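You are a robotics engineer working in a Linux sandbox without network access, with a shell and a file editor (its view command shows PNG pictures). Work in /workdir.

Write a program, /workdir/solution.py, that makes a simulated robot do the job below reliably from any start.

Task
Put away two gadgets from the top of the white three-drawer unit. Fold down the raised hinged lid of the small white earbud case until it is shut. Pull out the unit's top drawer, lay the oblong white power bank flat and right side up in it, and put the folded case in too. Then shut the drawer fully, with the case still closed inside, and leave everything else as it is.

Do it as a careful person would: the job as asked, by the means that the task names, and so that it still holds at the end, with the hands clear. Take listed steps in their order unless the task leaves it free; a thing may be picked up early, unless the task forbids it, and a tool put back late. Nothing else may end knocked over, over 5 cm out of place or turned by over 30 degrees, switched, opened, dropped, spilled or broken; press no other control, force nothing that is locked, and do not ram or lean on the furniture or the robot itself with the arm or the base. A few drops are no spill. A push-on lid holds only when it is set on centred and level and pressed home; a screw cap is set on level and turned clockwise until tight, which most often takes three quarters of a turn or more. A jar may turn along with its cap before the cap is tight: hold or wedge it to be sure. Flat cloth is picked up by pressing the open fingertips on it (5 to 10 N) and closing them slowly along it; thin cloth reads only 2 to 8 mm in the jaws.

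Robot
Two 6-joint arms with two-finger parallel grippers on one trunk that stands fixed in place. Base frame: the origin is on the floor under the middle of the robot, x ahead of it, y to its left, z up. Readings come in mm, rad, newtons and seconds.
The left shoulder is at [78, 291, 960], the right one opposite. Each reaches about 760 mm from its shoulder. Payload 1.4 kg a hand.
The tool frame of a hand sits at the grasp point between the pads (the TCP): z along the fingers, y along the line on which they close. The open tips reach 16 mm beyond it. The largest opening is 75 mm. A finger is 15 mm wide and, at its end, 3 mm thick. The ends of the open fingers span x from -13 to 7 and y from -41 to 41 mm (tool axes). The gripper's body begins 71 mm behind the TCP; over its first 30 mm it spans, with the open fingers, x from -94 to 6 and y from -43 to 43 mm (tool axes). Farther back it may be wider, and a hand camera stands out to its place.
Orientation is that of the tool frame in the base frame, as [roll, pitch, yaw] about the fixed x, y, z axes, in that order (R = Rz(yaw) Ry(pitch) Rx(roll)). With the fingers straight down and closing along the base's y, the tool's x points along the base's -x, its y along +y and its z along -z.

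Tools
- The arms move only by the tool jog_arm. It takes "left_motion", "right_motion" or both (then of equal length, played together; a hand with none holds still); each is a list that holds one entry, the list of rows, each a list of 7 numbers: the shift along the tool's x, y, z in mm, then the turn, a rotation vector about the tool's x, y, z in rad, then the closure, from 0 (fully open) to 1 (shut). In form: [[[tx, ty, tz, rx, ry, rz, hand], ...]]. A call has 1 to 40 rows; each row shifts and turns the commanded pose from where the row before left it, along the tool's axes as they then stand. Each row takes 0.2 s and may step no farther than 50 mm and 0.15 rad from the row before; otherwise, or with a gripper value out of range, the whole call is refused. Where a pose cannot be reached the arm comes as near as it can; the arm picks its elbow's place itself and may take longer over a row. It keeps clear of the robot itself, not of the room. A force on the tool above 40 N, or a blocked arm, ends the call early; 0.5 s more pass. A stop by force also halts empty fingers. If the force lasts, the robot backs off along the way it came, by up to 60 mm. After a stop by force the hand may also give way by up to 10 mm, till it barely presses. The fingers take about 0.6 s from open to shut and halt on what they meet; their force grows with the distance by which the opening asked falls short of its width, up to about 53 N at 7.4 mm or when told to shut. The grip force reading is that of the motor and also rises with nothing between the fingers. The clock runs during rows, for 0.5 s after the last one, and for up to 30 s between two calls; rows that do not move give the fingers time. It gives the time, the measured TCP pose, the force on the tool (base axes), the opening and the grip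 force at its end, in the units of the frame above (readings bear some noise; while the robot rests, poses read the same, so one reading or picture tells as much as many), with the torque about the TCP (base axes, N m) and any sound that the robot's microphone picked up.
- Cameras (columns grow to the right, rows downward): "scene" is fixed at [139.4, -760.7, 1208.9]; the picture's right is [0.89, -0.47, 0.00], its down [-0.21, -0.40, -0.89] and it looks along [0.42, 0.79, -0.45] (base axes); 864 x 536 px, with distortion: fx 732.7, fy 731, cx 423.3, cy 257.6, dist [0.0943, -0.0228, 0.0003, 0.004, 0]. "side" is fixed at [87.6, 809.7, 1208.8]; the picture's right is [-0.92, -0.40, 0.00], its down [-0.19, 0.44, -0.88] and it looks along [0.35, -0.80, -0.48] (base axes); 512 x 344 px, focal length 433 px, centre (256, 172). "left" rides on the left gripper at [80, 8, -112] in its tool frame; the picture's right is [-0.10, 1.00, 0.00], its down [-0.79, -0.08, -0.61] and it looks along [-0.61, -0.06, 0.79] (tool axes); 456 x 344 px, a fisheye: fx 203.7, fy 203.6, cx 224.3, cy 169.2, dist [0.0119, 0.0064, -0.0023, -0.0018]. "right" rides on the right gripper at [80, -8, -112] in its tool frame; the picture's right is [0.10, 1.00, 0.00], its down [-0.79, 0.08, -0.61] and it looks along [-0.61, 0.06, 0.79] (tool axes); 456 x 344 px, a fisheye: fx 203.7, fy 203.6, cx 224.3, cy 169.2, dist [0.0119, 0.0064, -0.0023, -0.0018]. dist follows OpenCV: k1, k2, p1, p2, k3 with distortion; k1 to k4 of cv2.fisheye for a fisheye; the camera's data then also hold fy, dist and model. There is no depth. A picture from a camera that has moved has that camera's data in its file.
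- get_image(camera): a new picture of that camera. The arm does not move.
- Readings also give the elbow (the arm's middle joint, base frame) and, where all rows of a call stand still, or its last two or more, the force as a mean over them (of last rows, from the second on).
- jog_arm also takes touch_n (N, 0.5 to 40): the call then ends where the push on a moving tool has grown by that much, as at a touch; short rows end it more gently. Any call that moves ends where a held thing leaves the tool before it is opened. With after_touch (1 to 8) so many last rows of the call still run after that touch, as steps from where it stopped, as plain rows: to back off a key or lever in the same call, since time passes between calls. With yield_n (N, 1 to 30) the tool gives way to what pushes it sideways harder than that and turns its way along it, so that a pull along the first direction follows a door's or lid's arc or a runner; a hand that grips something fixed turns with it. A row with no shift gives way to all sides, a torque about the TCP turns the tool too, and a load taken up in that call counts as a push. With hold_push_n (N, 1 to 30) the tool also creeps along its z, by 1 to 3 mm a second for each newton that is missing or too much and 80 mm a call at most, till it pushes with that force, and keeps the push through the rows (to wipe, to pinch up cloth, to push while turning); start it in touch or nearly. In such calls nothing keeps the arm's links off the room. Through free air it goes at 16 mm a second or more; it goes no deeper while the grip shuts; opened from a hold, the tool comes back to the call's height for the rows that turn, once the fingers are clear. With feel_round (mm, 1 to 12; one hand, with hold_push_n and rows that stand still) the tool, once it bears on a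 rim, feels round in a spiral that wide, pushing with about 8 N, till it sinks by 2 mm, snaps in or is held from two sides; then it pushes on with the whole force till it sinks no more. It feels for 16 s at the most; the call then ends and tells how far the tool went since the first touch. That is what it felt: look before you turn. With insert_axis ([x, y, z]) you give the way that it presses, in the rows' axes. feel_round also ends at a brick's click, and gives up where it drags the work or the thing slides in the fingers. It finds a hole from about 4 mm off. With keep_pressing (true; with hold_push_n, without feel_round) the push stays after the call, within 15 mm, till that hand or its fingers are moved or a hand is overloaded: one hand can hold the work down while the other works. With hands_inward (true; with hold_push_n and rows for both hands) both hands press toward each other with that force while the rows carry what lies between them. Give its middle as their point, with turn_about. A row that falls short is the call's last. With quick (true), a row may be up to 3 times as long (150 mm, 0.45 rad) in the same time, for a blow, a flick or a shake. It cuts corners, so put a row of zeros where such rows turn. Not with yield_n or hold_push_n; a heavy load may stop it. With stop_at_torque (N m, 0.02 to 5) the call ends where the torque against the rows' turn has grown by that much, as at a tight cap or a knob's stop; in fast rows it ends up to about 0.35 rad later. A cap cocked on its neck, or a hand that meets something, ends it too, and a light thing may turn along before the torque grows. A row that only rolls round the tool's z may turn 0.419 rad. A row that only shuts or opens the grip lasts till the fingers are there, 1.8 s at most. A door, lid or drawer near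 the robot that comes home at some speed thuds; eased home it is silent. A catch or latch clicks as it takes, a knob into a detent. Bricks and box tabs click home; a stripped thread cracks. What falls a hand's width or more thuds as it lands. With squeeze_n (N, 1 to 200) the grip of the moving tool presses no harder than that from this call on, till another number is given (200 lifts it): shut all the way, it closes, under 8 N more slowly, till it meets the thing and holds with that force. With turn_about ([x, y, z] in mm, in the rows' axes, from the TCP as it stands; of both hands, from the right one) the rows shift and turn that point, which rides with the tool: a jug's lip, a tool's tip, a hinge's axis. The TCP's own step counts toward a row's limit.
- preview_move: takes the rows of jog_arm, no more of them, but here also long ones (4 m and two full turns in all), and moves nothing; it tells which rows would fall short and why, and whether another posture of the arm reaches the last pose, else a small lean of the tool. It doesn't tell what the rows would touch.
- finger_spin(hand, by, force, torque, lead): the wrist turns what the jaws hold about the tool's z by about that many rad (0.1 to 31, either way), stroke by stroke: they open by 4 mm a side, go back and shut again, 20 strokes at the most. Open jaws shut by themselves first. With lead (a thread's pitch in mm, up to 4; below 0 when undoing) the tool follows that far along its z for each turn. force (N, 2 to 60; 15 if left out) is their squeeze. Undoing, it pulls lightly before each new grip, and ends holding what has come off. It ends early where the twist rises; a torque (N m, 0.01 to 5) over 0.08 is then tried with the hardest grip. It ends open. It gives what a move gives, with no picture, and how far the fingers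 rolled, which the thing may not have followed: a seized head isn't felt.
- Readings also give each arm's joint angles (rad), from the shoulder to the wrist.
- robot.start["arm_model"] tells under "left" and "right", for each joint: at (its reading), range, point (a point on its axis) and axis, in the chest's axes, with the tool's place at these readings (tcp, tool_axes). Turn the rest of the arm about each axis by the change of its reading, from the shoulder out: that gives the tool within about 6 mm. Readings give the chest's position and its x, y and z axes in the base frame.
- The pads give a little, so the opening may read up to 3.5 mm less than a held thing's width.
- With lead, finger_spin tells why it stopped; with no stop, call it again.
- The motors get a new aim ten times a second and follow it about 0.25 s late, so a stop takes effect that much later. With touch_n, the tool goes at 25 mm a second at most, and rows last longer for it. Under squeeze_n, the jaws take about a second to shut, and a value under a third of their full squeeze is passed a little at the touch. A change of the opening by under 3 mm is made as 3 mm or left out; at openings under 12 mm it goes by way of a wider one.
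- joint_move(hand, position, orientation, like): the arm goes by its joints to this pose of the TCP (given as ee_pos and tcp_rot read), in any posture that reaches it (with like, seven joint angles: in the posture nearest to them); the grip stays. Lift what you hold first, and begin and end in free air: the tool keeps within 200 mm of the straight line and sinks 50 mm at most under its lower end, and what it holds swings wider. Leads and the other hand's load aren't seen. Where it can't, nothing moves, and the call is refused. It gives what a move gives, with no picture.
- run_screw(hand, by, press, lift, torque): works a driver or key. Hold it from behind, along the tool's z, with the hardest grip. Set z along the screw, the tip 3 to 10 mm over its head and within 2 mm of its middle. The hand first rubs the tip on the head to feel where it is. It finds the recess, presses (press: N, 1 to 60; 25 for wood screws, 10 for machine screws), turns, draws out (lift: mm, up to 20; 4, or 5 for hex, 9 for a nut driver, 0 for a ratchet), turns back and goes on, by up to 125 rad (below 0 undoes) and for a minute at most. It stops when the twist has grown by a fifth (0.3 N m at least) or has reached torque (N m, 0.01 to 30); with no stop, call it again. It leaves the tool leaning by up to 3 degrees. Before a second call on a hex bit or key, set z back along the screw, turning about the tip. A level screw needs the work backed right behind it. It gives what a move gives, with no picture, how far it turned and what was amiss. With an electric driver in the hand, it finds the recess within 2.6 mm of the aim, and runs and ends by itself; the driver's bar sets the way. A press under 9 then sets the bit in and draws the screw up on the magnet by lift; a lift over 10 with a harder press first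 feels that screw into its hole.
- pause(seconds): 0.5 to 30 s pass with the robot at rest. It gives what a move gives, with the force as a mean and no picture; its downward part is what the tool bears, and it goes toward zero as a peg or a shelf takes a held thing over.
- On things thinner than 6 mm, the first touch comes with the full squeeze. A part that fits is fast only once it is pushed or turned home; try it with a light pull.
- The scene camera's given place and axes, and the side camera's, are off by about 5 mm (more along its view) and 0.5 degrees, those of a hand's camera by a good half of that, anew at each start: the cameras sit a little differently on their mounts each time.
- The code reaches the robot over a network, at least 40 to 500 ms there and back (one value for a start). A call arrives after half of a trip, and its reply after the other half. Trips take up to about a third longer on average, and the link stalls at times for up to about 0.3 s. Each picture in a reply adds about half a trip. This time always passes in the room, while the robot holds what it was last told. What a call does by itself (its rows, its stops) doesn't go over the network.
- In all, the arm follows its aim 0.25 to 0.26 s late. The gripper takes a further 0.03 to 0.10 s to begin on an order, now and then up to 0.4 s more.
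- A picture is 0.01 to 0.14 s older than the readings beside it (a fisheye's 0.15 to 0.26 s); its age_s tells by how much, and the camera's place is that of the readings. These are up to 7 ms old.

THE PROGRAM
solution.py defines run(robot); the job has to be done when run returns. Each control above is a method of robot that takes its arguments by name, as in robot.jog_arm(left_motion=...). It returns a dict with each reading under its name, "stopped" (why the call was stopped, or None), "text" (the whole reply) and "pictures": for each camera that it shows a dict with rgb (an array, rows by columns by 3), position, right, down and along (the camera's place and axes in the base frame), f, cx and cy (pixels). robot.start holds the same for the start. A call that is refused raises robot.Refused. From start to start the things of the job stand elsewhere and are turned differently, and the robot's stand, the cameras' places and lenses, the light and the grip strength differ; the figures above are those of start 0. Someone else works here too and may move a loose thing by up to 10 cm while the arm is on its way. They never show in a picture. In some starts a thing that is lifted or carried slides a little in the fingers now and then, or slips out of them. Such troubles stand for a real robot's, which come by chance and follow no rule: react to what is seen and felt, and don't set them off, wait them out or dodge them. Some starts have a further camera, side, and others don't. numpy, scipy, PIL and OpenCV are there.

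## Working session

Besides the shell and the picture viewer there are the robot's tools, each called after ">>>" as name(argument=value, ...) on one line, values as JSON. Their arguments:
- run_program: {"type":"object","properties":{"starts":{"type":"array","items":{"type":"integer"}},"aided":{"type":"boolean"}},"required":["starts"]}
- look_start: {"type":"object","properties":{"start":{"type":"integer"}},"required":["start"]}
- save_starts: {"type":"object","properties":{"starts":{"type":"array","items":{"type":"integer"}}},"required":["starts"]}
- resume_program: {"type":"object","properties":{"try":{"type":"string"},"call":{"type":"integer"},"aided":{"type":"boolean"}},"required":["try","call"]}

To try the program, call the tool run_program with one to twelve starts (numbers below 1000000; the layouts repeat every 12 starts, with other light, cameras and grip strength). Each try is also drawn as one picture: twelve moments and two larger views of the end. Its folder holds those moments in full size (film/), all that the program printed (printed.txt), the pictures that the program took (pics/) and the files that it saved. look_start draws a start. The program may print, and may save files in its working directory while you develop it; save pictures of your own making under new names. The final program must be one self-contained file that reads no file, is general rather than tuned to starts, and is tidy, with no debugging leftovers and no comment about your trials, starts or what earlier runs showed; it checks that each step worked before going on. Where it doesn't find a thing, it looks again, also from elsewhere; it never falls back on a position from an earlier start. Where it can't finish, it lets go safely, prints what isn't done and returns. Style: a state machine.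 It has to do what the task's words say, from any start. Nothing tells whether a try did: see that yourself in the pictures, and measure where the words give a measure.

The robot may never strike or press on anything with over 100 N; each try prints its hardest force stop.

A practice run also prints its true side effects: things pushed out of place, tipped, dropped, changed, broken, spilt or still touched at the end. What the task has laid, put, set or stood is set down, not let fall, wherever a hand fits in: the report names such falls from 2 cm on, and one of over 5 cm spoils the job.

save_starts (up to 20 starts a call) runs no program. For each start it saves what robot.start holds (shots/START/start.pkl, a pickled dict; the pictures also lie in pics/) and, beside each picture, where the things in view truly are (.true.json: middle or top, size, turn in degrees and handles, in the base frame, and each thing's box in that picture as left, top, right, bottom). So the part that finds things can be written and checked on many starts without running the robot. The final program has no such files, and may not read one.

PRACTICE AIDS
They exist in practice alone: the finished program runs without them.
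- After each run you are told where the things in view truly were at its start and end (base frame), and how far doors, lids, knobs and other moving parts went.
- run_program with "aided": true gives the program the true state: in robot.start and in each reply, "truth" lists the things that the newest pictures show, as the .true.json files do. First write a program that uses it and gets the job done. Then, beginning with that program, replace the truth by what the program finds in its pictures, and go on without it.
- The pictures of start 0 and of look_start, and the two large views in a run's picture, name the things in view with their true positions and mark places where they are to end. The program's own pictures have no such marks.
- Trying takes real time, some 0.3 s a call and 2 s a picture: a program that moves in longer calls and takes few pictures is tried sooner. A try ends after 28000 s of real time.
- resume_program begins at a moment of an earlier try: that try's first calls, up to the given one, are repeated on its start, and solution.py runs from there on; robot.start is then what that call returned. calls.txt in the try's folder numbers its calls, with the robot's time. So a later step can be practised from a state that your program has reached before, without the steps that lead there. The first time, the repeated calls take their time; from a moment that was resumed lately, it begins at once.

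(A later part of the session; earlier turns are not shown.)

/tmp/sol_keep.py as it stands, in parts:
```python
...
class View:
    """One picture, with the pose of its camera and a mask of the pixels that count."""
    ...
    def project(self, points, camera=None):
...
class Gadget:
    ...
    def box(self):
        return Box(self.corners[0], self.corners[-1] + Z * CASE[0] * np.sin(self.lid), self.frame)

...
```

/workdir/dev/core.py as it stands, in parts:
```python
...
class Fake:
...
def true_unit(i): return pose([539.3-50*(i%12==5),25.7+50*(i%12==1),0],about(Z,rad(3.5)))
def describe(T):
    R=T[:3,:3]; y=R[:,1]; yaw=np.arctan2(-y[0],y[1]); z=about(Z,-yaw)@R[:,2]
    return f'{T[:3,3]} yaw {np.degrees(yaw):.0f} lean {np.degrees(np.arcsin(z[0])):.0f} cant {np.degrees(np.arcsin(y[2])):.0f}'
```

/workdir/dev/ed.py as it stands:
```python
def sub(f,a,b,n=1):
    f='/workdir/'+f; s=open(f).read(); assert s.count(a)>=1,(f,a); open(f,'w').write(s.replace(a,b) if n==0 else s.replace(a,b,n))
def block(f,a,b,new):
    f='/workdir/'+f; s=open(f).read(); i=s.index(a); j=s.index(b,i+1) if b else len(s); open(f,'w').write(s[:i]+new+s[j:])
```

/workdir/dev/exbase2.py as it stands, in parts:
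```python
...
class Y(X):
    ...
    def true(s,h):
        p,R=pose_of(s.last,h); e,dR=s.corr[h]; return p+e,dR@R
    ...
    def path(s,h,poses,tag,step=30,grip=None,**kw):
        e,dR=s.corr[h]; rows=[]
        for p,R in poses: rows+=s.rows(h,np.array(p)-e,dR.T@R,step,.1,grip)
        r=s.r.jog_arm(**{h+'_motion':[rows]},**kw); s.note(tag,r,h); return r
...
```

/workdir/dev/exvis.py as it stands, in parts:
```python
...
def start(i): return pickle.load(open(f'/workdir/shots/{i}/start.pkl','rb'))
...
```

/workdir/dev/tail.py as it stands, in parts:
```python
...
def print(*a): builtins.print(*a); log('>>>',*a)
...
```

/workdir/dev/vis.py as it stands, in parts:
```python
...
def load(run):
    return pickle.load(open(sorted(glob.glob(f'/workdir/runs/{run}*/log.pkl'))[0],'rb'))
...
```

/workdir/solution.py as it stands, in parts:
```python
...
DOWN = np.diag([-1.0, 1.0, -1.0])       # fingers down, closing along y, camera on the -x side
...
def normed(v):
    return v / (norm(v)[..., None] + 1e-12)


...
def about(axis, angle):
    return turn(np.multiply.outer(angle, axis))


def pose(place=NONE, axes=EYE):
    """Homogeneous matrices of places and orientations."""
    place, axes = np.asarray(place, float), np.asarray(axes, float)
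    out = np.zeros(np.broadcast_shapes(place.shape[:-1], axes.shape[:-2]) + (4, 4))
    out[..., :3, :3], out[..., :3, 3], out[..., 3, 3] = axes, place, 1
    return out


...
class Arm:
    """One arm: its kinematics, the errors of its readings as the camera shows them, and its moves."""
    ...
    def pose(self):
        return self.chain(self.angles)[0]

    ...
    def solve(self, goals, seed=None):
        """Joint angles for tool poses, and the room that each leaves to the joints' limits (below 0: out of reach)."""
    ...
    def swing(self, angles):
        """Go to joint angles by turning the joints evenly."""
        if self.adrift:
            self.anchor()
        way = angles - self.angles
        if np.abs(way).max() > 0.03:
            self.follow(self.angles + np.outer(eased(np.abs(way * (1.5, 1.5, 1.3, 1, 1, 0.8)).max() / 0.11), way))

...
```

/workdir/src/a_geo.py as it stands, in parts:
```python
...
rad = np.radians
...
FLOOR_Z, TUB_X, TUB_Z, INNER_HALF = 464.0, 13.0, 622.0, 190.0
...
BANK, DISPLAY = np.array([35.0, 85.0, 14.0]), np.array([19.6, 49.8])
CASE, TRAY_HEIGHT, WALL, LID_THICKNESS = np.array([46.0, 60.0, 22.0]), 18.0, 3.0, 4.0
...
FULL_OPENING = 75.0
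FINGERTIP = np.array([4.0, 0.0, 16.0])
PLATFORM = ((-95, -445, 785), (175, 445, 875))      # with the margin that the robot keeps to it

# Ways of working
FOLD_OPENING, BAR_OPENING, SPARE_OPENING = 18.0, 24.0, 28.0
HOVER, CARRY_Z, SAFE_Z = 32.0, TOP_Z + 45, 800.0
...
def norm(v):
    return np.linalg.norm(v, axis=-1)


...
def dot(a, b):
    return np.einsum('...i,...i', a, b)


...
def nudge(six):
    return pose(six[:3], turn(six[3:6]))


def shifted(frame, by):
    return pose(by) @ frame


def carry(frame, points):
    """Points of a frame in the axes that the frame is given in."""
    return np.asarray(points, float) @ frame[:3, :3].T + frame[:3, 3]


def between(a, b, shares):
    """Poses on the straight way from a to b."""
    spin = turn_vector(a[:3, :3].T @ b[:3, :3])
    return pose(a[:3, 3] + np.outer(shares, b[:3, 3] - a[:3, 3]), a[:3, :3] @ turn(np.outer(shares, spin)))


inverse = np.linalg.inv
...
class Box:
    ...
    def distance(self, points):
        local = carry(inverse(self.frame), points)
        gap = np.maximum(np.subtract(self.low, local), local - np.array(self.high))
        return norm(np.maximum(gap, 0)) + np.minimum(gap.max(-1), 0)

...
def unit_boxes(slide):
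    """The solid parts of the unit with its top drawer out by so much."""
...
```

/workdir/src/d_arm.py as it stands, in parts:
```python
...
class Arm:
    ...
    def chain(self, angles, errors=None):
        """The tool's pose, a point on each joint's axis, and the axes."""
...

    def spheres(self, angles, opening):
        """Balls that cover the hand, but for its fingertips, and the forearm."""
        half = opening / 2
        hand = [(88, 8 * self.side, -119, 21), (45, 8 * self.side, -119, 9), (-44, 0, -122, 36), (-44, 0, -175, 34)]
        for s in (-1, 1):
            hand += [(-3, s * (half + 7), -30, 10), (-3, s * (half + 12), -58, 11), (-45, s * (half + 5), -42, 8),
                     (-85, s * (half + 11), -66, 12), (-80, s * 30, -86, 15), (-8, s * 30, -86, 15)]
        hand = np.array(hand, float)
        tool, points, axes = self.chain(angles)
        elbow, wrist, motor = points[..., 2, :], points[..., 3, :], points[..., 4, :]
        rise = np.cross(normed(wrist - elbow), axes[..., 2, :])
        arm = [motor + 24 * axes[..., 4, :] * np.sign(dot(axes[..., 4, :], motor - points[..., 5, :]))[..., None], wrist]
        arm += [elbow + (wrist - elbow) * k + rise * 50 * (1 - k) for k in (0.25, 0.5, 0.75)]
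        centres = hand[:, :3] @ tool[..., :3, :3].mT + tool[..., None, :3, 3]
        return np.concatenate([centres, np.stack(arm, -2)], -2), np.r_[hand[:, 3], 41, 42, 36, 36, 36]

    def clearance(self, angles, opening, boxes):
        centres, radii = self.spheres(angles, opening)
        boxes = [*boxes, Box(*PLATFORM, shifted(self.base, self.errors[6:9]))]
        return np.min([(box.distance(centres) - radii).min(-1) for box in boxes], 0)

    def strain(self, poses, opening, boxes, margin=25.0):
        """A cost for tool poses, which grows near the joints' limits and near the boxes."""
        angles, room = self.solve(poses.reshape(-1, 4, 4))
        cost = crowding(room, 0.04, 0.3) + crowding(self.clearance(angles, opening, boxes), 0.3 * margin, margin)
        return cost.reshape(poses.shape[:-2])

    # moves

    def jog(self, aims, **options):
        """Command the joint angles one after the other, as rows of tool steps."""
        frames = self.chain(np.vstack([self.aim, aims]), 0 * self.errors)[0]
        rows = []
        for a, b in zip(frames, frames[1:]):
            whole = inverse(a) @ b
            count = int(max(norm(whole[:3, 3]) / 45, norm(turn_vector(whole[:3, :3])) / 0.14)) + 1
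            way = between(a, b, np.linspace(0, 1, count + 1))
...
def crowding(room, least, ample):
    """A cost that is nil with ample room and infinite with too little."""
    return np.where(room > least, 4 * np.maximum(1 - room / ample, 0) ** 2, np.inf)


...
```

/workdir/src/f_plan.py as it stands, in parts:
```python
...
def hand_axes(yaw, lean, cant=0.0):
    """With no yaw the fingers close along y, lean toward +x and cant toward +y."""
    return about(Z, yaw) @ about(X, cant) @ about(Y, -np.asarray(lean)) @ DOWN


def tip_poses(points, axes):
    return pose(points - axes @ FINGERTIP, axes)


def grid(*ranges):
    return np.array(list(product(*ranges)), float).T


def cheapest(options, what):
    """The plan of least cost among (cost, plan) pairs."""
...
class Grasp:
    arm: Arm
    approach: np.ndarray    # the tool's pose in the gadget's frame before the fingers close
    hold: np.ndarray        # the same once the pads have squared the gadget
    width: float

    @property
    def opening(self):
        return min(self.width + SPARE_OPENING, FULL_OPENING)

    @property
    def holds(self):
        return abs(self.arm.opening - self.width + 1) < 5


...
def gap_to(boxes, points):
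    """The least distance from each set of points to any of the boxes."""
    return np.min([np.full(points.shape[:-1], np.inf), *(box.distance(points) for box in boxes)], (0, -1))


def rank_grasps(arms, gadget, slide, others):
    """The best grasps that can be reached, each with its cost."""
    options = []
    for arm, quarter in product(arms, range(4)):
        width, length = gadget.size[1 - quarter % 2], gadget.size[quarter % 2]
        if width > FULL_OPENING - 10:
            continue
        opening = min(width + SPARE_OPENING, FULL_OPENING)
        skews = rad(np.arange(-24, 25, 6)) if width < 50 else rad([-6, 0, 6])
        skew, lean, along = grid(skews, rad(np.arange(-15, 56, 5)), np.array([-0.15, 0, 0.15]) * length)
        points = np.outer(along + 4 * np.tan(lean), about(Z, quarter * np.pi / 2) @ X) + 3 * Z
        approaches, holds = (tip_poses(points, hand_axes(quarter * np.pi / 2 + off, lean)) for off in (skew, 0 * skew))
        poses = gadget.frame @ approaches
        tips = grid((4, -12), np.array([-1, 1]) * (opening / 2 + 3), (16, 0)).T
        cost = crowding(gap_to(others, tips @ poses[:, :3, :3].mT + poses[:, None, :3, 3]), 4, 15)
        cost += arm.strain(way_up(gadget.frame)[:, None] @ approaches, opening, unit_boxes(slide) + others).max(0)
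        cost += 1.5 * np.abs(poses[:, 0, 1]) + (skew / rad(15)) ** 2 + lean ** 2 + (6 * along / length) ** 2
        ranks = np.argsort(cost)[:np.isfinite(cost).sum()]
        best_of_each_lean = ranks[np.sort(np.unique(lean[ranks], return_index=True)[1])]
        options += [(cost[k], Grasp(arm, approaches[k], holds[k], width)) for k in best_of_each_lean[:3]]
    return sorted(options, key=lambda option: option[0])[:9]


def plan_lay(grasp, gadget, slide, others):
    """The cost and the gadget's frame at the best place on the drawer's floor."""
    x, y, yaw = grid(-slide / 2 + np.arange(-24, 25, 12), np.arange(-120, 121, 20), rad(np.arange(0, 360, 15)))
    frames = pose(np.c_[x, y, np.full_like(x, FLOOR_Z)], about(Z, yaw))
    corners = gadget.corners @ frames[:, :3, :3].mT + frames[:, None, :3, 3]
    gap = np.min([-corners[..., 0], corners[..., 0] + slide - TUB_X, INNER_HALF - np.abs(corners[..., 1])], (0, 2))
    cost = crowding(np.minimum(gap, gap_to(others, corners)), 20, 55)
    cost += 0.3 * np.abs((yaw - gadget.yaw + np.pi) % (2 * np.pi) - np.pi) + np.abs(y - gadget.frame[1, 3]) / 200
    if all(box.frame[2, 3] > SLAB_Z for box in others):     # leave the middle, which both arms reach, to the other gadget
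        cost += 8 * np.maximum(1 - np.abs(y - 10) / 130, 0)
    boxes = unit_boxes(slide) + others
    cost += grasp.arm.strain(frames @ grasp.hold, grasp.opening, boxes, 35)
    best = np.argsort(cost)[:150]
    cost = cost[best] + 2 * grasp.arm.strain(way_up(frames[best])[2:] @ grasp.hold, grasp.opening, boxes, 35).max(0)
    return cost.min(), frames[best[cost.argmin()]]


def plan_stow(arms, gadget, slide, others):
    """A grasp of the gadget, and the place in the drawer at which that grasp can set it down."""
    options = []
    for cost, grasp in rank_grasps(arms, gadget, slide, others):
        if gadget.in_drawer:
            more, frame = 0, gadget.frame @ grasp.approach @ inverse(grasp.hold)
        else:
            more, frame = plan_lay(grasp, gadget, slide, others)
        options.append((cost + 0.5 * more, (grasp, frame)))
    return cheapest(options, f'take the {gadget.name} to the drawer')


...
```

```bash
cd /workdir; python3 - <<'E'
import json,glob
for s in sorted(glob.glob('shots/*'),key=lambda s:int(s.split('/')[1])):
    for c in ('scene','side'):
        try: d=json.load(open(f'{s}/pics/000_{c}.true.json')); cam=json.load(open(f'{s}/pics/000_{c}.json'))
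        except Exception as e: continue
        th=d if isinstance(d,list) else d.get('things',[])
        m=[(o['name'],o.get('centre'),o.get('box')) for o in th if 'micro' in o['name'] and 'interface' not in o['name'] and 'arm' not in o['name']]
        if c=='scene': print(s,c,[round(x) for x in cam['position']],[round(x,2) for x in cam['along']],m, [o.get('now') for o in th if 'lower link' in o['name']])
E
```

```text
shots/0 scene [139, -761, 1209] [0.42, 0.79, -0.45] [] [-0.0]
shots/1 scene [131, 1039, 1572] [0.25, -0.73, -0.64] [('microphone cable', [362.0, -218.0, 1264.0], None)] [-0.0]
shots/2 scene [-252, 1186, 1818] [0.41, -0.67, -0.62] [('microphone cable', [362.0, -268.0, 1264.0], [515, -14, 571, 24])] [-0.0]
shots/3 scene [-20, 951, 1574] [0.36, -0.7, -0.62] [('microphone cable', [362.0, -268.0, 1264.0], None)] [-0.0]
shots/4 scene [488, 1004, 1636] [-0.02, -0.76, -0.65] [('microphone cable', [362.0, -268.0, 1264.0], None)] [-0.0]
shots/5 scene [475, -601, 1467] [-0.06, 0.66, -0.75] [('microphone cable', [320.0, -268.0, 1268.0], [33, -27, 269, 70])] [0.9]
shots/6 scene [45, 745, 1272] [0.41, -0.74, -0.53] [] [-0.0]
shots/7 scene [41, 707, 1317] [0.42, -0.7, -0.57] [('microphone cable', [362.0, -268.0, 1264.0], None)] [-0.0]
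shots/8 scene [146, 841, 1196] [0.31, -0.83, -0.47] [] [-0.0]
shots/9 scene [46, -573, 1387] [0.45, 0.64, -0.63] [('microphone cable', [362.0, -268.0, 1264.0], [513, -24, 576, 13])] [-0.0]
shots/10 scene [11, -945, 1516] [0.41, 0.72, -0.56] [('microphone cable', [362.0, -268.0, 1264.0], [345, -19, 430, 75])] [-0.0]
shots/11 scene [31, -568, 1383] [0.47, 0.62, -0.62] [('microphone cable', [362.0, -268.0, 1264.0], [529, -24, 569, -6])] [-0.0]
shots/12 scene [71, 884, 1682] [0.29, -0.65, -0.7] [('microphone cable', [362.0, -268.0, 1264.0], None)] [-0.0]
shots/13 scene [-197, 1364, 1697] [0.38, -0.74, -0.55] [('microphone cable', [362.0, -218.0, 1264.0], [502, -13, 555, 22])] [-0.0]
shots/14 scene [91, 713, 1332] [0.37, -0.71, -0.6] [('microphone cable', [362.0, -268.0, 1264.0], None)] [-0.0]
shots/15 scene [115, -687, 1303] [0.36, 0.76, -0.54] [('microphone cable', [362.0, -268.0, 1264.0], None)] [-0.0]
shots/16 scene [89, 670, 1372] [0.38, -0.67, -0.63] [('microphone cable', [362.0, -268.0, 1264.0], None)] [-0.0]
shots/17 scene [30, 806, 1206] [0.38, -0.79, -0.48] [] [1.4]
shots/18 scene [44, 713, 1312] [0.42, -0.71, -0.57] [] [-0.0]
shots/19 scene [-30, 702, 1268] [0.49, -0.69, -0.52] [] [-0.0]
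shots/20 scene [562, -642, 1424] [-0.09, 0.7, -0.7] [('microphone cable', [362.0, -268.0, 1264.0], [52, -27, 184, -3])] [-0.0]
shots/21 scene [-209, 1276, 1741] [0.39, -0.72, -0.58] [('microphone cable', [362.0, -268.0, 1264.0], [495, -13, 549, 23])] [-0.0]
shots/22 scene [576, -540, 1509] [-0.11, 0.59, -0.8] [('microphone cable', [362.0, -268.0, 1264.0], [-38, -29, 210, 111])] [-0.0]
shots/23 scene [37, 668, 1357] [0.43, -0.67, -0.61] [('microphone cable', [362.0, -268.0, 1264.0], None)] [-0.0]
shots/100 scene [54, -986, 1485] [0.37, 0.75, -0.55] [('microphone cable', [362.0, -268.0, 1264.0], [340, -23, 429, 56])] [-0.0]
shots/1001 scene [-71, 818, 1699] [0.37, -0.6, -0.71] [('microphone cable', [312.0, -268.0, 1264.0], None)] [0.0]
shots/5002 scene [-15, -592, 1326] [0.52, 0.65, -0.56] [('microphone cable', [362.0, -268.0, 1264.0], None)] [-0.0]
shots/31337 scene [77, 814, 1229] [0.33, -0.8, -0.5] [] [0.6]
shots/123456 scene [40, -633, 1321] [0.45, 0.7, -0.55] [] [-0.0]
shots/424242 scene [-3, 1188, 1939] [0.27, -0.67, -0.69] [('microphone cable', [362.0, -268.0, 1264.0], [501, -23, 556, 12])] [-0.0]
shots/999999 scene [249, 640, 1475] [0.23, -0.68, -0.69] [('microphone cable', [362.0, -268.0, 1264.0], None)] [-0.0]
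```

View /workdir/shots/5/pics/000_scene.png

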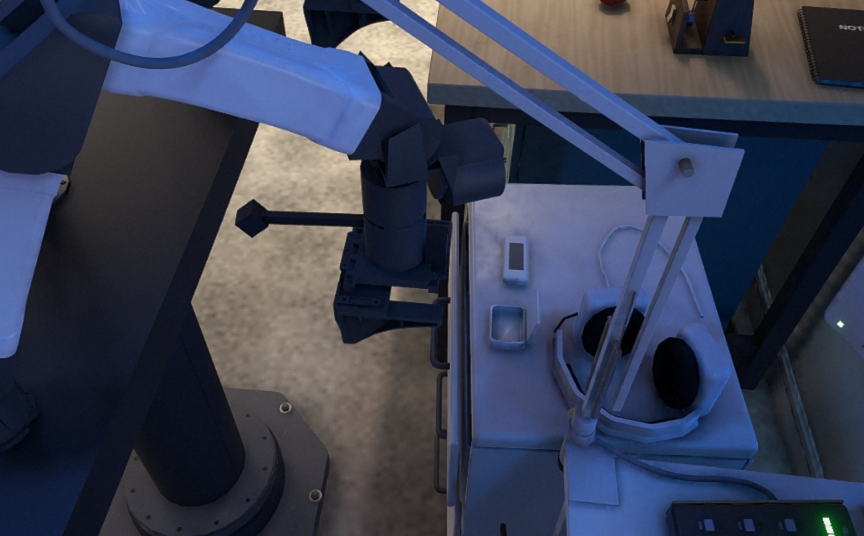

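```bash
cd /workdir; cat src/*.py > solution.py; cat >> solution.py <<'E'

def run(robot):
    import pickle
    out=[]
    arm=Arm(robot,'left'); right=Arm(robot,'right')
    goal=pose(right.points[1]+(230,0,-130),DOWN); right.swing(right.solve(goal[None],right.angles)[0][0])
    for p,t in (((330,120,1150),(250,-280,1300)),((420,60,1050),(250,-280,1300)),((250,100,1300),(250,-280,1300))):
        p=np.array(p,float); z=normed(np.array(t)-p); best=None
        for roll in np.arange(0,6.28,0.3):
            x=normed(np.cross(z,Z)); R=np.c_[x,np.cross(z,x),z]@about(Z,roll)@about(Y,0.45)
            q,room=arm.solve(pose(p,R)[None])
            if best is None or room[0]>best[0]: best=room[0],R
        print(best[0])
        try:
            r=robot.joint_move(hand='left',position=p.tolist(),orientation=Rotation.from_matrix(best[1]).as_euler('xyz').tolist())
        except robot.Refused as e: print(e); continue
        robot.pause(seconds=1)
        g=robot.get_image(camera='left'); out.append((g['pictures']['left'],r,g.get('truth')))
        cv2.imwrite(f'mic{len(out)}.png',cv2.resize(g['pictures']['left']['rgb'][...,::-1],None,fx=2,fy=2,interpolation=cv2.INTER_CUBIC))
        print([o for o in g.get('truth',[]) if ('micro' in o['name'] or 'pop' in o['name']) and 'interface' not in o['name']])
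    pickle.dump(out,open('mic.pkl','wb'))
E
```

```text
(no output)
```

>>> run_program(starts=[29], aided=true)

```text
start 29: the program ran to its end; ended at 11 s after 8 calls; force stops 0; side effects: none; picture: runs/018_start29/film.png
truly, at the start (base frame, mm): earbud case lid middle [569.0, -40.0, 741.0], turned to 100.0 degrees (shut 0.0, open 100.0); white unit top drawer middle [575.0, 31.0, 531.0], slid to 12.0 (shut 0.0, open 240.0); white power bank middle [550.0, 80.0, 707.0], turned -90.0 degrees; earbud case middle [540.0, -40.0, 709.0], turned -90.0 degrees; microphone arm lower link middle [621.0, -210.0, 990.0], turned to 0.0 degrees (shut -10.0, open 25.0); microphone arm swivel middle [615.0, -209.0, 788.0], turned to 0.0 degrees (shut -50.0, open 35.0); white gaming headset middle [685.0, -98.0, 783.0], turned -90.0 degrees; microphone cable middle [312.0, -268.0, 1264.0]; microphone cable to the interface middle [722.0, -243.0, 758.0]; audio interface dim key middle [722.0, -307.0, 788.0], slid to -0.0 (shut 0.0, open 2.0); audio interface low cut key middle [755.0, -305.0, 796.0], slid to -0.0 (shut 0.0, open 2.0); headset cable middle [718.0, 83.0, 705.0]
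truly, at the end (base frame, mm): earbud case lid middle [569.0, -40.0, 741.0], turned to 100.0 degrees (shut 0.0, open 100.0); white unit top drawer middle [575.0, 31.0, 531.0], slid to 12.0 (shut 0.0, open 240.0); white power bank middle [550.0, 80.0, 707.0], turned -90.0 degrees; earbud case middle [540.0, -40.0, 709.0], turned -90.0 degrees; microphone arm swivel middle [615.0, -209.0, 788.0], turned to 6.8 degrees (shut -50.0, open 35.0); microphone arm lower link middle [621.0, -210.0, 990.0], turned to -0.0 degrees (shut -10.0, open 25.0); headphone plug middle [684.0, -426.0, 765.0], turned -88.0 degrees; microphone cable middle [321.0, -304.0, 1264.0]; audio interface dim key middle [722.0, -307.0, 788.0], slid to -0.0 (shut 0.0, open 2.0); microphone cable to the interface middle [722.0, -243.0, 758.0]; audio interface monitor knob middle [734.0, -406.0, 797.0], turned to 180.0 degrees (shut 0.0, open 270.0); audio interface low cut key middle [755.0, -305.0, 796.0], slid to -0.0 (shut 0.0, open 2.0)
truly, parts that move: earbud case lid turns from 0 (shut) to 100 (open) degrees: 100 at the start, 100 to 100 on the way, 100 at the end; white unit top drawer slides from 0 (shut) to 240 (open) mm: 12 at the start, 12 to 12 on the way, 12 at the end; microphone arm lower link turns from -10 (shut) to 25 (open) degrees: 0 at the start, 0 to 0 on the way, -0 at the end; microphone arm swivel turns from -50 (shut) to 35 (open) degrees: 0 at the start, 0 to 6.8 on the way, 6.8 at the end; audio interface dim key slides from 0 (shut) to 2 (open) mm: -0 at the start, -0 to -0 on the way, -0 at the end; audio interface low cut key slides from 0 (shut) to 2 (open) mm: -0 at the start, -0 to -0 on the way, -0 at the end; audio interface monitor knob turns from 0 (shut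) to 270 (open) degrees: 180 at the start, 180 to 180 on the way, 180 at the end
0.32265670409892117
[{'name': 'microphone arm swivel', 'centre': [615.0, -209.0, 788.0], 'moves': 'turns', 'axis': [0.0, 0.0, 1.0], 'pivot': [615.0, -209.0, 785.0], 'now': 6.8, 'shut_open': [-50.0, 35.0]}, {'name': 'microphone arm lower link', 'centre': [621.0, -210.0, 990.0], 'handles': [[613.0, -211.0, 969.0]], 'moves': 'turns', 'axis': [-0.19, 0.98, 0.0], 'pivot': [615.0, -209.0, 785.0], 'now': -0.0, 'shut_open': [-10.0, 25.0]}, {'name': 'microphone cable', 'centre': [321.0, -304.0, 1264.0], 'corners': [[372.0, -284.0, 1300.0], [372.0, -274.0, 1310.0], [270.0, -330.0, 1275.0], [270.0, -330.0, 1275.0]], 'top_z': 1310.0}]
-1.0
it found no way there; nothing moved
0.7350384498470143
[{'name': 'microphone arm swivel', 'centre': [615.0, -209.0, 788.0], 'moves': 'turns', 'axis': [0.0, 0.0, 1.0], 'pivot': [615.0, -209.0, 785.0], 'now': 6.8, 'shut_open': [-50.0, 35.0]}, {'name': 'microphone arm lower link', 'centre': [621.0, -210.0, 990.0], 'handles': [[613.0, -211.0, 969.0]], 'moves': 'turns', 'axis': [-0.19, 0.98, 0.0], 'pivot': [615.0, -209.0, 785.0], 'now': -0.0, 'shut_open': [-10.0, 25.0]}, {'name': 'microphone cable', 'centre': [321.0, -304.0, 1264.0], 'corners': [[372.0, -284.0, 1300.0], [372.0, -274.0, 1310.0], [270.0, -330.0, 1275.0], [270.0, -330.0, 1275.0]], 'top_z': 1310.0}]
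```

View /workdir/runs/018_start29/mic1.png

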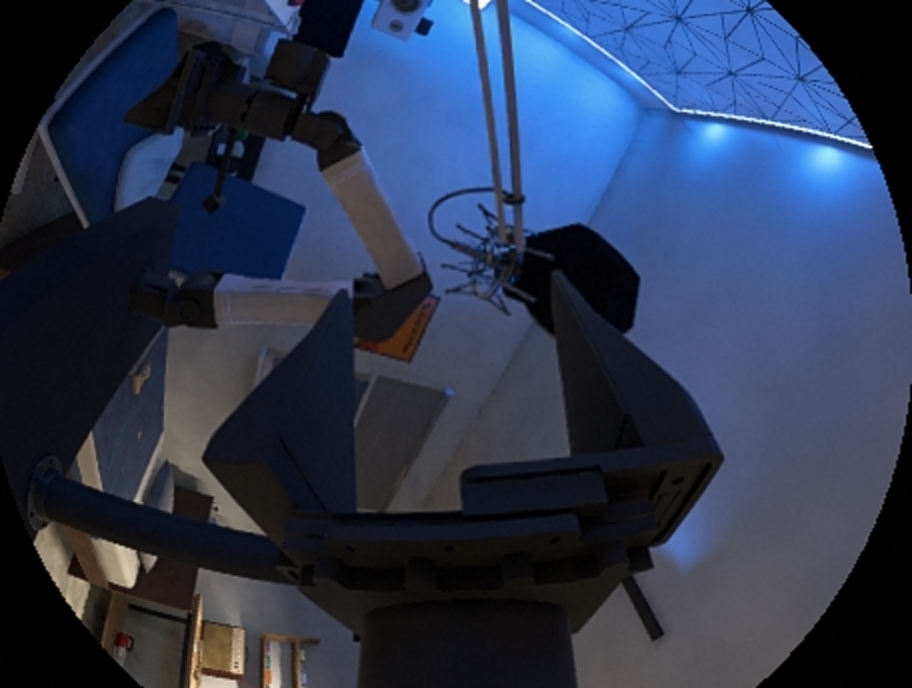

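View /workdir/runs/018_start29/mic2.png

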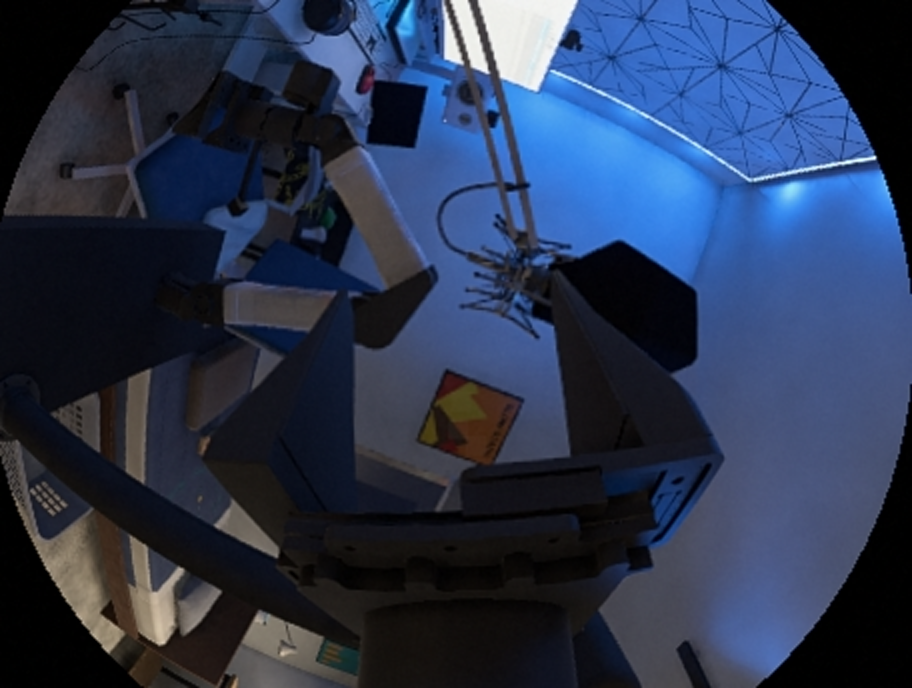

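```bash
cd /workdir; cat dev/core.py | head -20; cat > dev/t_mic3.py <<'E'
import sys,pickle; sys.path.insert(0,'dev')
from core import *
from scipy.optimize import least_squares
np.set_printoptions(precision=0,suppress=True)
M=pickle.load(open('runs/018_start29/mic.pkl','rb'))
v=View(M[1][0]); r=M[1][1]
print(r['right_elbow'],r['right_ee_pos'],r['right_joint angles'])
P=np.array([(372,-284,1300),(270,-330,1275),r['right_elbow'],(78,-291,960),r['right_ee_pos']],float); px=np.array([(520,184),(470,257),(378,322),(185,305),(185,125)])/2
f=least_squares(lambda w:(v.project(P,v.pose@nudge(np.r_[0,0,0,w]))-px).ravel(),np.zeros(3)); print(f.x*57,f.fun)
cam=v.pose@nudge(np.r_[0,0,0,f.x])
a=np.array([615,-209,0.]); d=normed(np.array([270,-330,0.])-a)
def on(p,a,d):
    g=least_squares(lambda s:v.project((a+d*s[0]+Z*s[1])[None],cam)[0]-np.array(p)/2,[300,1250]); return g.x
d0=about(Z,-rad(6.8))@d
for n,p in dict(l1=(485,185),l2=(452,192),l3=(438,218),l4=(446,245),l5=(470,257),m1=(461,306),m2=(467,290),m3=(535,336),m4=(498,215)).items():
    s=on(p,a,d); print(n,a+d0*s[0]+Z*s[1])
for n,p in dict(corner=(437,274),c2=(430,262),c3=(393,342),f=(395,205),w=(345,125),w2=(360,147)).items():
    s=on(p,np.array([578,-291,0.]),-X); print(n,578-s[0],s[1])
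E
python3 dev/t_mic3.py
```

```text
import sys,time,glob,pickle,os; sys.path.insert(0,'/workdir/dev')
from lib import start,gam
for _f in sorted(glob.glob('/workdir/src/*.py')): exec(compile(open(_f).read(),_f,'exec'))
np.set_printoptions(precision=1,suppress=True,linewidth=170)
class Fake:
    def __init__(s,st): s.start=st
def true_unit(i): return pose([539.3-50*(i%12==5),25.7+50*(i%12==1),0],about(Z,rad(3.5)))
def describe(T):
    R=T[:3,:3]; y=R[:,1]; yaw=np.arctan2(-y[0],y[1]); z=about(Z,-yaw)@R[:,2]
    return f'{T[:3,3]} yaw {np.degrees(yaw):.0f} lean {np.degrees(np.arcsin(z[0])):.0f} cant {np.degrees(np.arcsin(y[2])):.0f}'
[144.9, -297.0, 1215.9] [307.7, -291.9, 829.6] [0.03, 0.248, 0.0, 2.18, 0.709, 1.574, 0.028]
[ 0.  0. -3.] [-9.  2. -8. -2. -1.  0. 12. -4.  5.  2.]
l1 [ 360. -266. 1277.]
l2 [ 335. -271. 1241.]
l3 [ 295. -280. 1237.]
l4 [ 265. -287. 1261.]
l5 [ 262. -287. 1297.]
m1 [ 190. -304. 1314.]
m2 [ 216. -298. 1312.]
m3 [ 194. -303. 1432.]
m4 [ 331. -272. 1309.]
corner 237.163391373989 1266.9065344235169
c2 247.89373470074577 1252.4866478707825
c3 130.67759453671772 1248.018386539998
f 298.9040901351622 1181.1652574006905
w 376.968083852057 1071.9574849144103
w2 354.81560398634076 1105.1618927725342
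```

```bash
cd /workdir; cat > dev/t_cover.py <<'E'
import sys; sys.path.insert(0,'dev')
from core import *
from multiprocessing import Pool
def one(a):
    i,name,x,y,yaw=a
    st=start(i); arms=[Arm(Fake(st),n) for n in ('left','right')]
    for arm in arms: arm.base=inverse(true_unit(i))
    g=Gadget(name,BANK if name=='bank' else CASE,(0,),pose((x,y,FLOOR_Z),about(Z,yaw)))
    c=carry(g.frame,g.corners)
    if c[:,0].min()<TUB_X-SL or np.abs(c[:,1]).max()>INNER_HALF: return None
    try: o=rank_grasps(arms,g,SL,[])
    except OutOfReach: o=[]
    return bool(o)
SL=float(sys.argv[2]) if len(sys.argv)>2 else 212
if __name__=='__main__':
    i=int(sys.argv[1]); xs=np.arange(-170,31,25); ys=np.arange(-150,151,30); yaws=rad(np.arange(0,180,22.5))
    for name in ('bank','case'):
        jobs=list(product([i],[name],xs,ys,yaws))
        with Pool() as p: R=np.array(p.map(one,jobs),object).reshape(len(xs),len(ys),len(yaws))
        print(name,'   y',ys)
        for k,x in enumerate(xs): print(f'{x:5d} ',' '.join(''.join('.' if r is None else 'x' if r else '_' for r in R[k,j]) for j in range(len(ys))))
        print((R==True).sum()/(R!=None).sum())
E
nproc; time python3 dev/t_cover.py 0; python3 - <<'E'
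import sys; sys.path.insert(0,'dev')
from core import *
a=Arm(Fake(start(0)),'right'); print(np.round(a.limits,2).tolist())
E
```

```text
2
bank    y [-150 -120  -90  -60  -30    0   30   60   90  120  150]
 -170  ........ _....... _....... _....... _....... _....... _....... _....... _....... _....... ........
 -145  ...___.. ________ x_____xx x_____xx xxx___xx xxx___xx xxx___xx xxx_____ xxx_____ ________ ...___..
 -120  ...___.. xxx____x xxx____x xxx___xx xxx___xx xxx___xx xxx___xx xxx___xx xx____xx xx____xx ...___..
  -95  ...___.. xxx____x xxx____x xxx___xx xxx___xx xxx___xx xxx___xx xxx___xx x_____xx x_____xx ...___..
  -70  ...___.. xxxx____ xxxx____ xxxx_x_x xxxx_xxx xxxx_xxx xxxx_xxx xx_x_xxx x____xxx x____xxx ...___..
  -45  ...___.. __xx____ __xx____ __xx____ __xx_xx_ __xx_xx_ __xx_xx_ _____xx_ _____xx_ ________ ...___..
  -20  ...___.. ________ ________ ________ ________ ________ ________ ________ ________ ________ ...___..
    5  ...___.. ________ ________ ________ ________ ________ ________ ________ ________ ________ ...___..
   30  ...___.. ________ ________ ________ ________ ________ ________ ________ ________ ________ ...___..
0.2812006319115324
Still running in the background as job /tmp/bash_jobs.1000/f2ff6c76afd3 (pid 5680).
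```

```bash
cd /workdir; kill -- -$(cat /tmp/bash_jobs.1000/f2ff6c76afd3/pid); cat > dev/t_cover2.py <<'E'
import sys; sys.path.insert(0,'dev')
from core import *
# feasibility of hand poses on the drawer floor: for each (x,y) which hand yaws (mod 180) work
i=int(sys.argv[1]); SL=float(sys.argv[2]); op=float(sys.argv[3]); least=float(sys.argv[4])
st=start(i); arms=[Arm(Fake(st),n) for n in ('left','right')]
for arm in arms: arm.base=inverse(true_unit(i))
print(np.round(arms[1].limits,2).tolist())
xs=np.arange(-170,51,20); ys=np.arange(-150,151,50); yaws=rad(np.arange(-180,180,15)); leans=rad(np.arange(-40,51,10))
boxes=unit_boxes(SL)
for x in xs:
    row=[]
    for y in ys:
        yw,ln=grid(yaws,leans); P=tip_poses(np.array([x,y,FLOOR_Z+3.]),hand_axes(yw,ln)); lvl=np.zeros(len(P),int)
        for arm in arms:
            ok=np.flatnonzero(np.isfinite(arm.strain(P,op,boxes,least/0.3)))
            if not len(ok): continue
            l=np.ones(len(ok),int)
            for dx in (-60,-40,-20,20,40,0):
                W=np.array([shifted(P[ok],(dx,0,h)) for h in (40,80,120,160,200,240,280)])
                g=np.isfinite(arm.strain(W,op,boxes,least/0.3).max(0)); l[g]=np.maximum(l[g],3 if dx==0 else 2)
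            lvl[ok]=np.maximum(lvl[ok],l)
        lvl=lvl.reshape(2,12,-1).max((0,2))
        row.append(''.join('_.ox'[k] for k in lvl))
    print(f'{x:5d} ',' '.join(row),flush=True)
E
export OMP_NUM_THREADS=1 OPENBLAS_NUM_THREADS=1; time python3 dev/t_cover2.py 0 212 63 6
```

```text
[[-2.58, 3.02], [-1.54, 2.06], [0.03, 3.05], [-1.54, 1.54], [0.03, 3.11], [-2.06, 2.06]]
 -170  ____________ ____________ ____________ ____________ ____________ ____________ ____________
 -150  ____________ ____________ _____x______ ____.x_x____ _______x____ ____________ ____________
 -130  ____________ _____xxx____ ____.xxx____ ____oxxx____ ___.oxxxx___ _____xxx____ ____________
 -110  ____________ ______xx____ ____xxxxx___ ___.xxxxx___ ___.xxxxx___ _____xx_____ ____________
  -90  ____________ _______xx___ _______xx___ ____xx.xx___ __..xx__x___ ____xx______ ____________
  -70  ____________ _______xxx__ ___x___xxx._ ___xx___xx__ __.xx____x__ __.xx_______ ____x_______
  -50  _________x__ _________o__ ___o____oo._ __.o__._oo._ __.oo____o__ __.x________ ___x________
  -30  _________o__ __________._ __.______o._ __._______._ __._______._ __oo________ ___o________
  -10  ____________ ____________ ____________ .__________. .___________ __o_________ ___o________
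   10  ____________ ____________ ____________ ____________ ____________ ____________ ____________
   30  ____________ ____________ ____________ ____________ ____________ ____________ ____________
   50  ____________ ____________ ____________ ____________ ____________ ____________ ____________
real	0m7.301s
user	0m7.095s
sys	0m0.083s
```

```bash
cd /workdir; cat dev/ed.py; cp -r src /tmp/src_v17; cat > /tmp/e1.py <<'E'
import sys; sys.path.insert(0,'dev')
from ed import *
D='src/d_arm.py'; P='src/f_plan.py'; J='src/h_job.py'; G='src/a_geo.py'
block(D,'    def spheres(self, angles, opening):','    # moves','''    def spheres(self, angles, opening):
        """Balls that cover the hand, but for its fingertips, and the forearm."""
        hand = [(88, 8 * self.side, -119, 21, 0), (45, 8 * self.side, -119, 9, 0), (-44, 0, -122, 36, 0), (-44, 0, -175, 34, 0)]
        for s in (-1, 1):
            hand += [(-3, s * 7, -30, 10, s), (-3, s * 12, -58, 11, s), (-45, s * 5, -42, 8, s), (-85, s * 11, -66, 12, s),
                     (-80, s * 30, -86, 15, 0), (-8, s * 30, -86, 15, 0)]
        hand = np.array(hand, float)                    # place, radius, and the finger that it moves with
        tool, points, axes = self.chain(angles)
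        elbow, wrist, motor = points[..., 2, :], points[..., 3, :], points[..., 4, :]
        rise = np.cross(normed(wrist - elbow), axes[..., 2, :])
        arm = [motor + 24 * axes[..., 4, :] * np.sign(dot(axes[..., 4, :], motor - points[..., 5, :]))[..., None], wrist]
        arm += [elbow + (wrist - elbow) * k + rise * 50 * (1 - k) for k in (0.25, 0.5, 0.75)]
        centres = carry(tool, hand[:, :3] + np.multiply.outer(opening, np.outer(hand[:, 4], Y / 2)))
        return np.concatenate([centres, np.stack(arm, -2)], -2), np.r_[hand[:, 3], 41, 42, 36, 36, 36]

    def clearance(self, angles, opening, boxes):
        centres, radii = self.spheres(angles, opening)
        base = shifted(self.base, self.errors[6:9])
        other_arm = Box(*PARKED_ARM, shifted(base, base[:3, :3] @ (PARKING * (1, -self.side, 1))))
        return np.min([(box.distance(centres) - radii).min(-1) for box in (*boxes, Box(*PLATFORM, base), other_arm)], 0)

    def strain(self, poses, opening, boxes, margin=25.0):
        """A cost for tool poses, which grows near the joints' limits and near the boxes."""
        angles, room = self.solve(poses.reshape(-1, 4, 4))
        clearance = self.clearance(angles.reshape(poses.shape[:-2] + (6,)), opening, boxes)
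        return crowding(room.reshape(clearance.shape), 0.04, 0.3) + crowding(clearance, 0.3 * margin, margin)

    def shaft(self, low, opening, boxes):
        """The cost, the foot and the head of the roomiest upright line that leads from near a pose to the safe height."""
        asides = grid(np.arange(-70, 51, 10), np.arange(-45, 46, 15), [0]).T
        lines = shifted(low, asides + np.linspace(45, SAFE_Z - low[2, 3], 9)[:, None, None] * Z)
        cost = self.strain(lines, opening, boxes, 22).max(0) + self.strain(lines[::2], opening, boxes, 35).clip(0, 3).max(0)
        best = np.argmin(cost.clip(0, 20) + norm(asides) / 40)
        return cost[best], *lines[[0, -1], best]

''')
sub(G,'''    """Points of a frame in the axes that the frame is given in."""
    return np.asarray(points, float) @ frame[:3, :3].T + frame[:3, 3]''','''    """Points of a frame, or of several, in the axes that the frame is given in."""
    return np.asarray(points, float) @ frame[..., :3, :3].mT + (frame[:3, 3] if frame.ndim == 2 else frame[..., None, :3, 3])''')
sub(G,'''      # with the margin that the robot keeps to it
''','''      # with the margin that the robot keeps to it
PARKING = np.array([265.0, 187.0, 900.0])           # of the left hand, drawn in low over the platform's edge
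PARKED_ARM = ((-110, -50, -16), (60, 50, 400))      # around that point
''')
sub(G,'''def between(a, b, shares):''','''def grid(*ranges):
    return np.array(list(product(*ranges)), float).T


def between(a, b, shares):''')
sub(P,'''def grid(*ranges):
    return np.array(list(product(*ranges)), float).T


''','')
sub(P,'''    width: float

    @property
    def opening(self):
        return min(self.width + SPARE_OPENING, FULL_OPENING)
''','''    width: float
    opening: float
''')
block(P,'def rank_grasps(','def plan_lay(','''def rank_grasps(arms, gadget, slide, others):
    """The best grasps that can be reached, each with its cost."""
    options = []
    for arm, quarter in product(arms, range(4)):
        width, length = gadget.size[1 - quarter % 2], gadget.size[quarter % 2]
        skews = rad(np.arange(-42, 43, 6) if gadget.in_drawer else np.arange(-24, 25, 6))
        skews = skews[span(width, skews) < FULL_OPENING - 12]
        if not len(skews):
            continue
        skew, lean, along = grid(skews, rad(np.arange(-25, 56, 5)), np.array([-0.15, 0, 0.15]) * length)
        opening = np.minimum(np.maximum(span(width, skew) + 18, width + 28), FULL_OPENING)
        points = np.outer(along + 4 * np.tan(lean), about(Z, quarter * np.pi / 2) @ X) + 3 * Z
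        approaches, holds = (tip_poses(points, hand_axes(quarter * np.pi / 2 + off, lean)) for off in (skew, 0 * skew))
        poses = gadget.frame @ approaches
        cost = crowding(gap_to(others, fingertips(poses, opening)), 4, 15)
        cost += arm.strain(np.array([poses, shifted(poses, Z * 45)]), opening, unit_boxes(slide) + others).max(0)
        cost += 1.5 * np.abs(poses[:, 0, 1]) + (skew / rad(15)) ** 2 + lean ** 2 + (6 * along / length) ** 2
        ranks = np.argsort(cost)[:np.isfinite(cost).sum()]
        best_of_each_lean = ranks[np.sort(np.unique(lean[ranks], return_index=True)[1])]
        options += [(cost[k], Grasp(arm, approaches[k], holds[k], width, opening[k])) for k in best_of_each_lean[:3]]
    return sorted(options, key=lambda option: option[0])[:9]


''')
sub(P,'''def rank_grasps(''','''def span(width, skew):
    """The opening at which the fingers meet a gadget that lies askew between them."""
    return width / np.cos(skew) + 15 * np.abs(np.tan(skew))


def fingertips(poses, opening):
    """Points on the outside of the fingers' ends."""
    points = grid((4, -12), (-3, 3), (16, 0)).T
    return carry(poses, points + np.multiply.outer(opening, np.sign(points) * Y / 2))


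def rank_grasps(''')
sub(P,'''gadget.corners @ frames[:, :3, :3].mT + frames[:, None, :3, 3]''','''carry(frames, gadget.corners)''')
sub(P,'''            more, frame = 0, gadget.frame @ grasp.approach @ inverse(grasp.hold)
''','''            more = grasp.arm.shaft(gadget.frame @ grasp.approach, grasp.opening, unit_boxes(slide))[0]
            frame = gadget.frame @ grasp.approach @ inverse(grasp.hold)
''')
sub(G,'''FOLD_OPENING, BAR_OPENING, SPARE_OPENING = 18.0, 24.0, 28.0''','''FOLD_OPENING, BAR_OPENING = 18.0, 24.0''')
E
python3 /tmp/e1.py; cat > dev/t_cover.py <<'E'
import sys; sys.path.insert(0,'dev')
from core import *
from multiprocessing import Pool
i=int(sys.argv[1]); SL=float(sys.argv[2]); N=int(sys.argv[3])
st=start(i); arms=[Arm(Fake(st),n) for n in ('left','right')]
for arm in arms: arm.base=inverse(true_unit(i))
def sample_pose(name,k):
    rng=np.random.default_rng(k)
    while 1:
        g=Gadget(name,BANK if name=='bank' else CASE,(0,),pose((rng.normal(-100,55)+212-SL,rng.normal(-30,65),FLOOR_Z),about(Z,rng.uniform(0,np.pi))))
        c=carry(g.frame,g.corners)
        if c[:,0].min()>TUB_X-SL and np.abs(c[:,1]).max()<INNER_HALF: return g
def one(a):
    g=sample_pose(*a); t=time.process_time()
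    try:
        gr,pl=plan_stow(arms,g,SL,[]); r='G'; d=f'{gr.arm.name} '+describe(g.frame@gr.approach)
    except OutOfReach:
        r,d='-',''
        if len(sys.argv)>4:
            try:
                arm,hook,way=plan_shift(arms,g,SL,[]); r='D'; d=f'{arm.name} '+describe(g.frame@hook)+f' way {way}'
            except OutOfReach as e: d=str(e)
    return r,f'{r} {g.frame[:2,3]} {np.degrees(g.yaw):.0f} {d} {time.process_time()-t:.0f}s'
if __name__=='__main__':
    for name in ('bank','case'):
        with Pool(2) as p: R=p.map(one,[(name,k) for k in range(N)])
        for r,s in R:
            if r!='G': print(' ',s)
        print(name,Counter(r for r,s in R))
E
export OMP_NUM_THREADS=1 OPENBLAS_NUM_THREADS=1; time python3 dev/t_cover.py 0 212 40
```

```text
def sub(f,a,b,n=1):
    f='/workdir/'+f; s=open(f).read(); assert s.count(a)>=1,(f,a); open(f,'w').write(s.replace(a,b) if n==0 else s.replace(a,b,n))
def block(f,a,b,new):
    f='/workdir/'+f; s=open(f).read(); i=s.index(a); j=s.index(b,i+1) if b else len(s); open(f,'w').write(s[:i]+new+s[j:])
  - [-131.2  -59.4] 78  1s
  - [-144.1 -116.1] 93  1s
  - [-42.1  85.5] 66  1s
  - [-144.2  -14.2] 109  0s
  - [-61.7 -93.7] 126  1s
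  - [-39.4  -8. ] 100  1s
  - [-25.7  -7.7] 103  1s
  - [-14.   56.4] 99  1s
  - [-121.6  -26.8] 93  0s
  - [-50.   18.8] 68  1s
  - [-162.6   20.1] 168  0s
  - [-161.   -48.7] 161  0s
bank Counter({'G': 28, '-': 12})
  - [-89.6 -64. ] 147  1s
  - [-144.1 -116.1] 93  0s
  - [-42.1  85.5] 66  1s
  - [-152.6   28.1] 19  0s
  - [-160.7  -77.1] 149  0s
  - [-98.1  58.4] 108  1s
  - [-39.4  -8. ] 100  1s
  - [-25.7  -7.7] 103  1s
  - [-14.   56.4] 99  1s
  - [-13.4  18.3] 17  1s
  - [-162.6   20.1] 168  1s
  - [-161.   -48.7] 161  1s
  - [-20.5 -21. ] 168  1s
case Counter({'G': 27, '-': 13})
real	0m34.142s
user	1m5.842s
sys	0m0.137s
```

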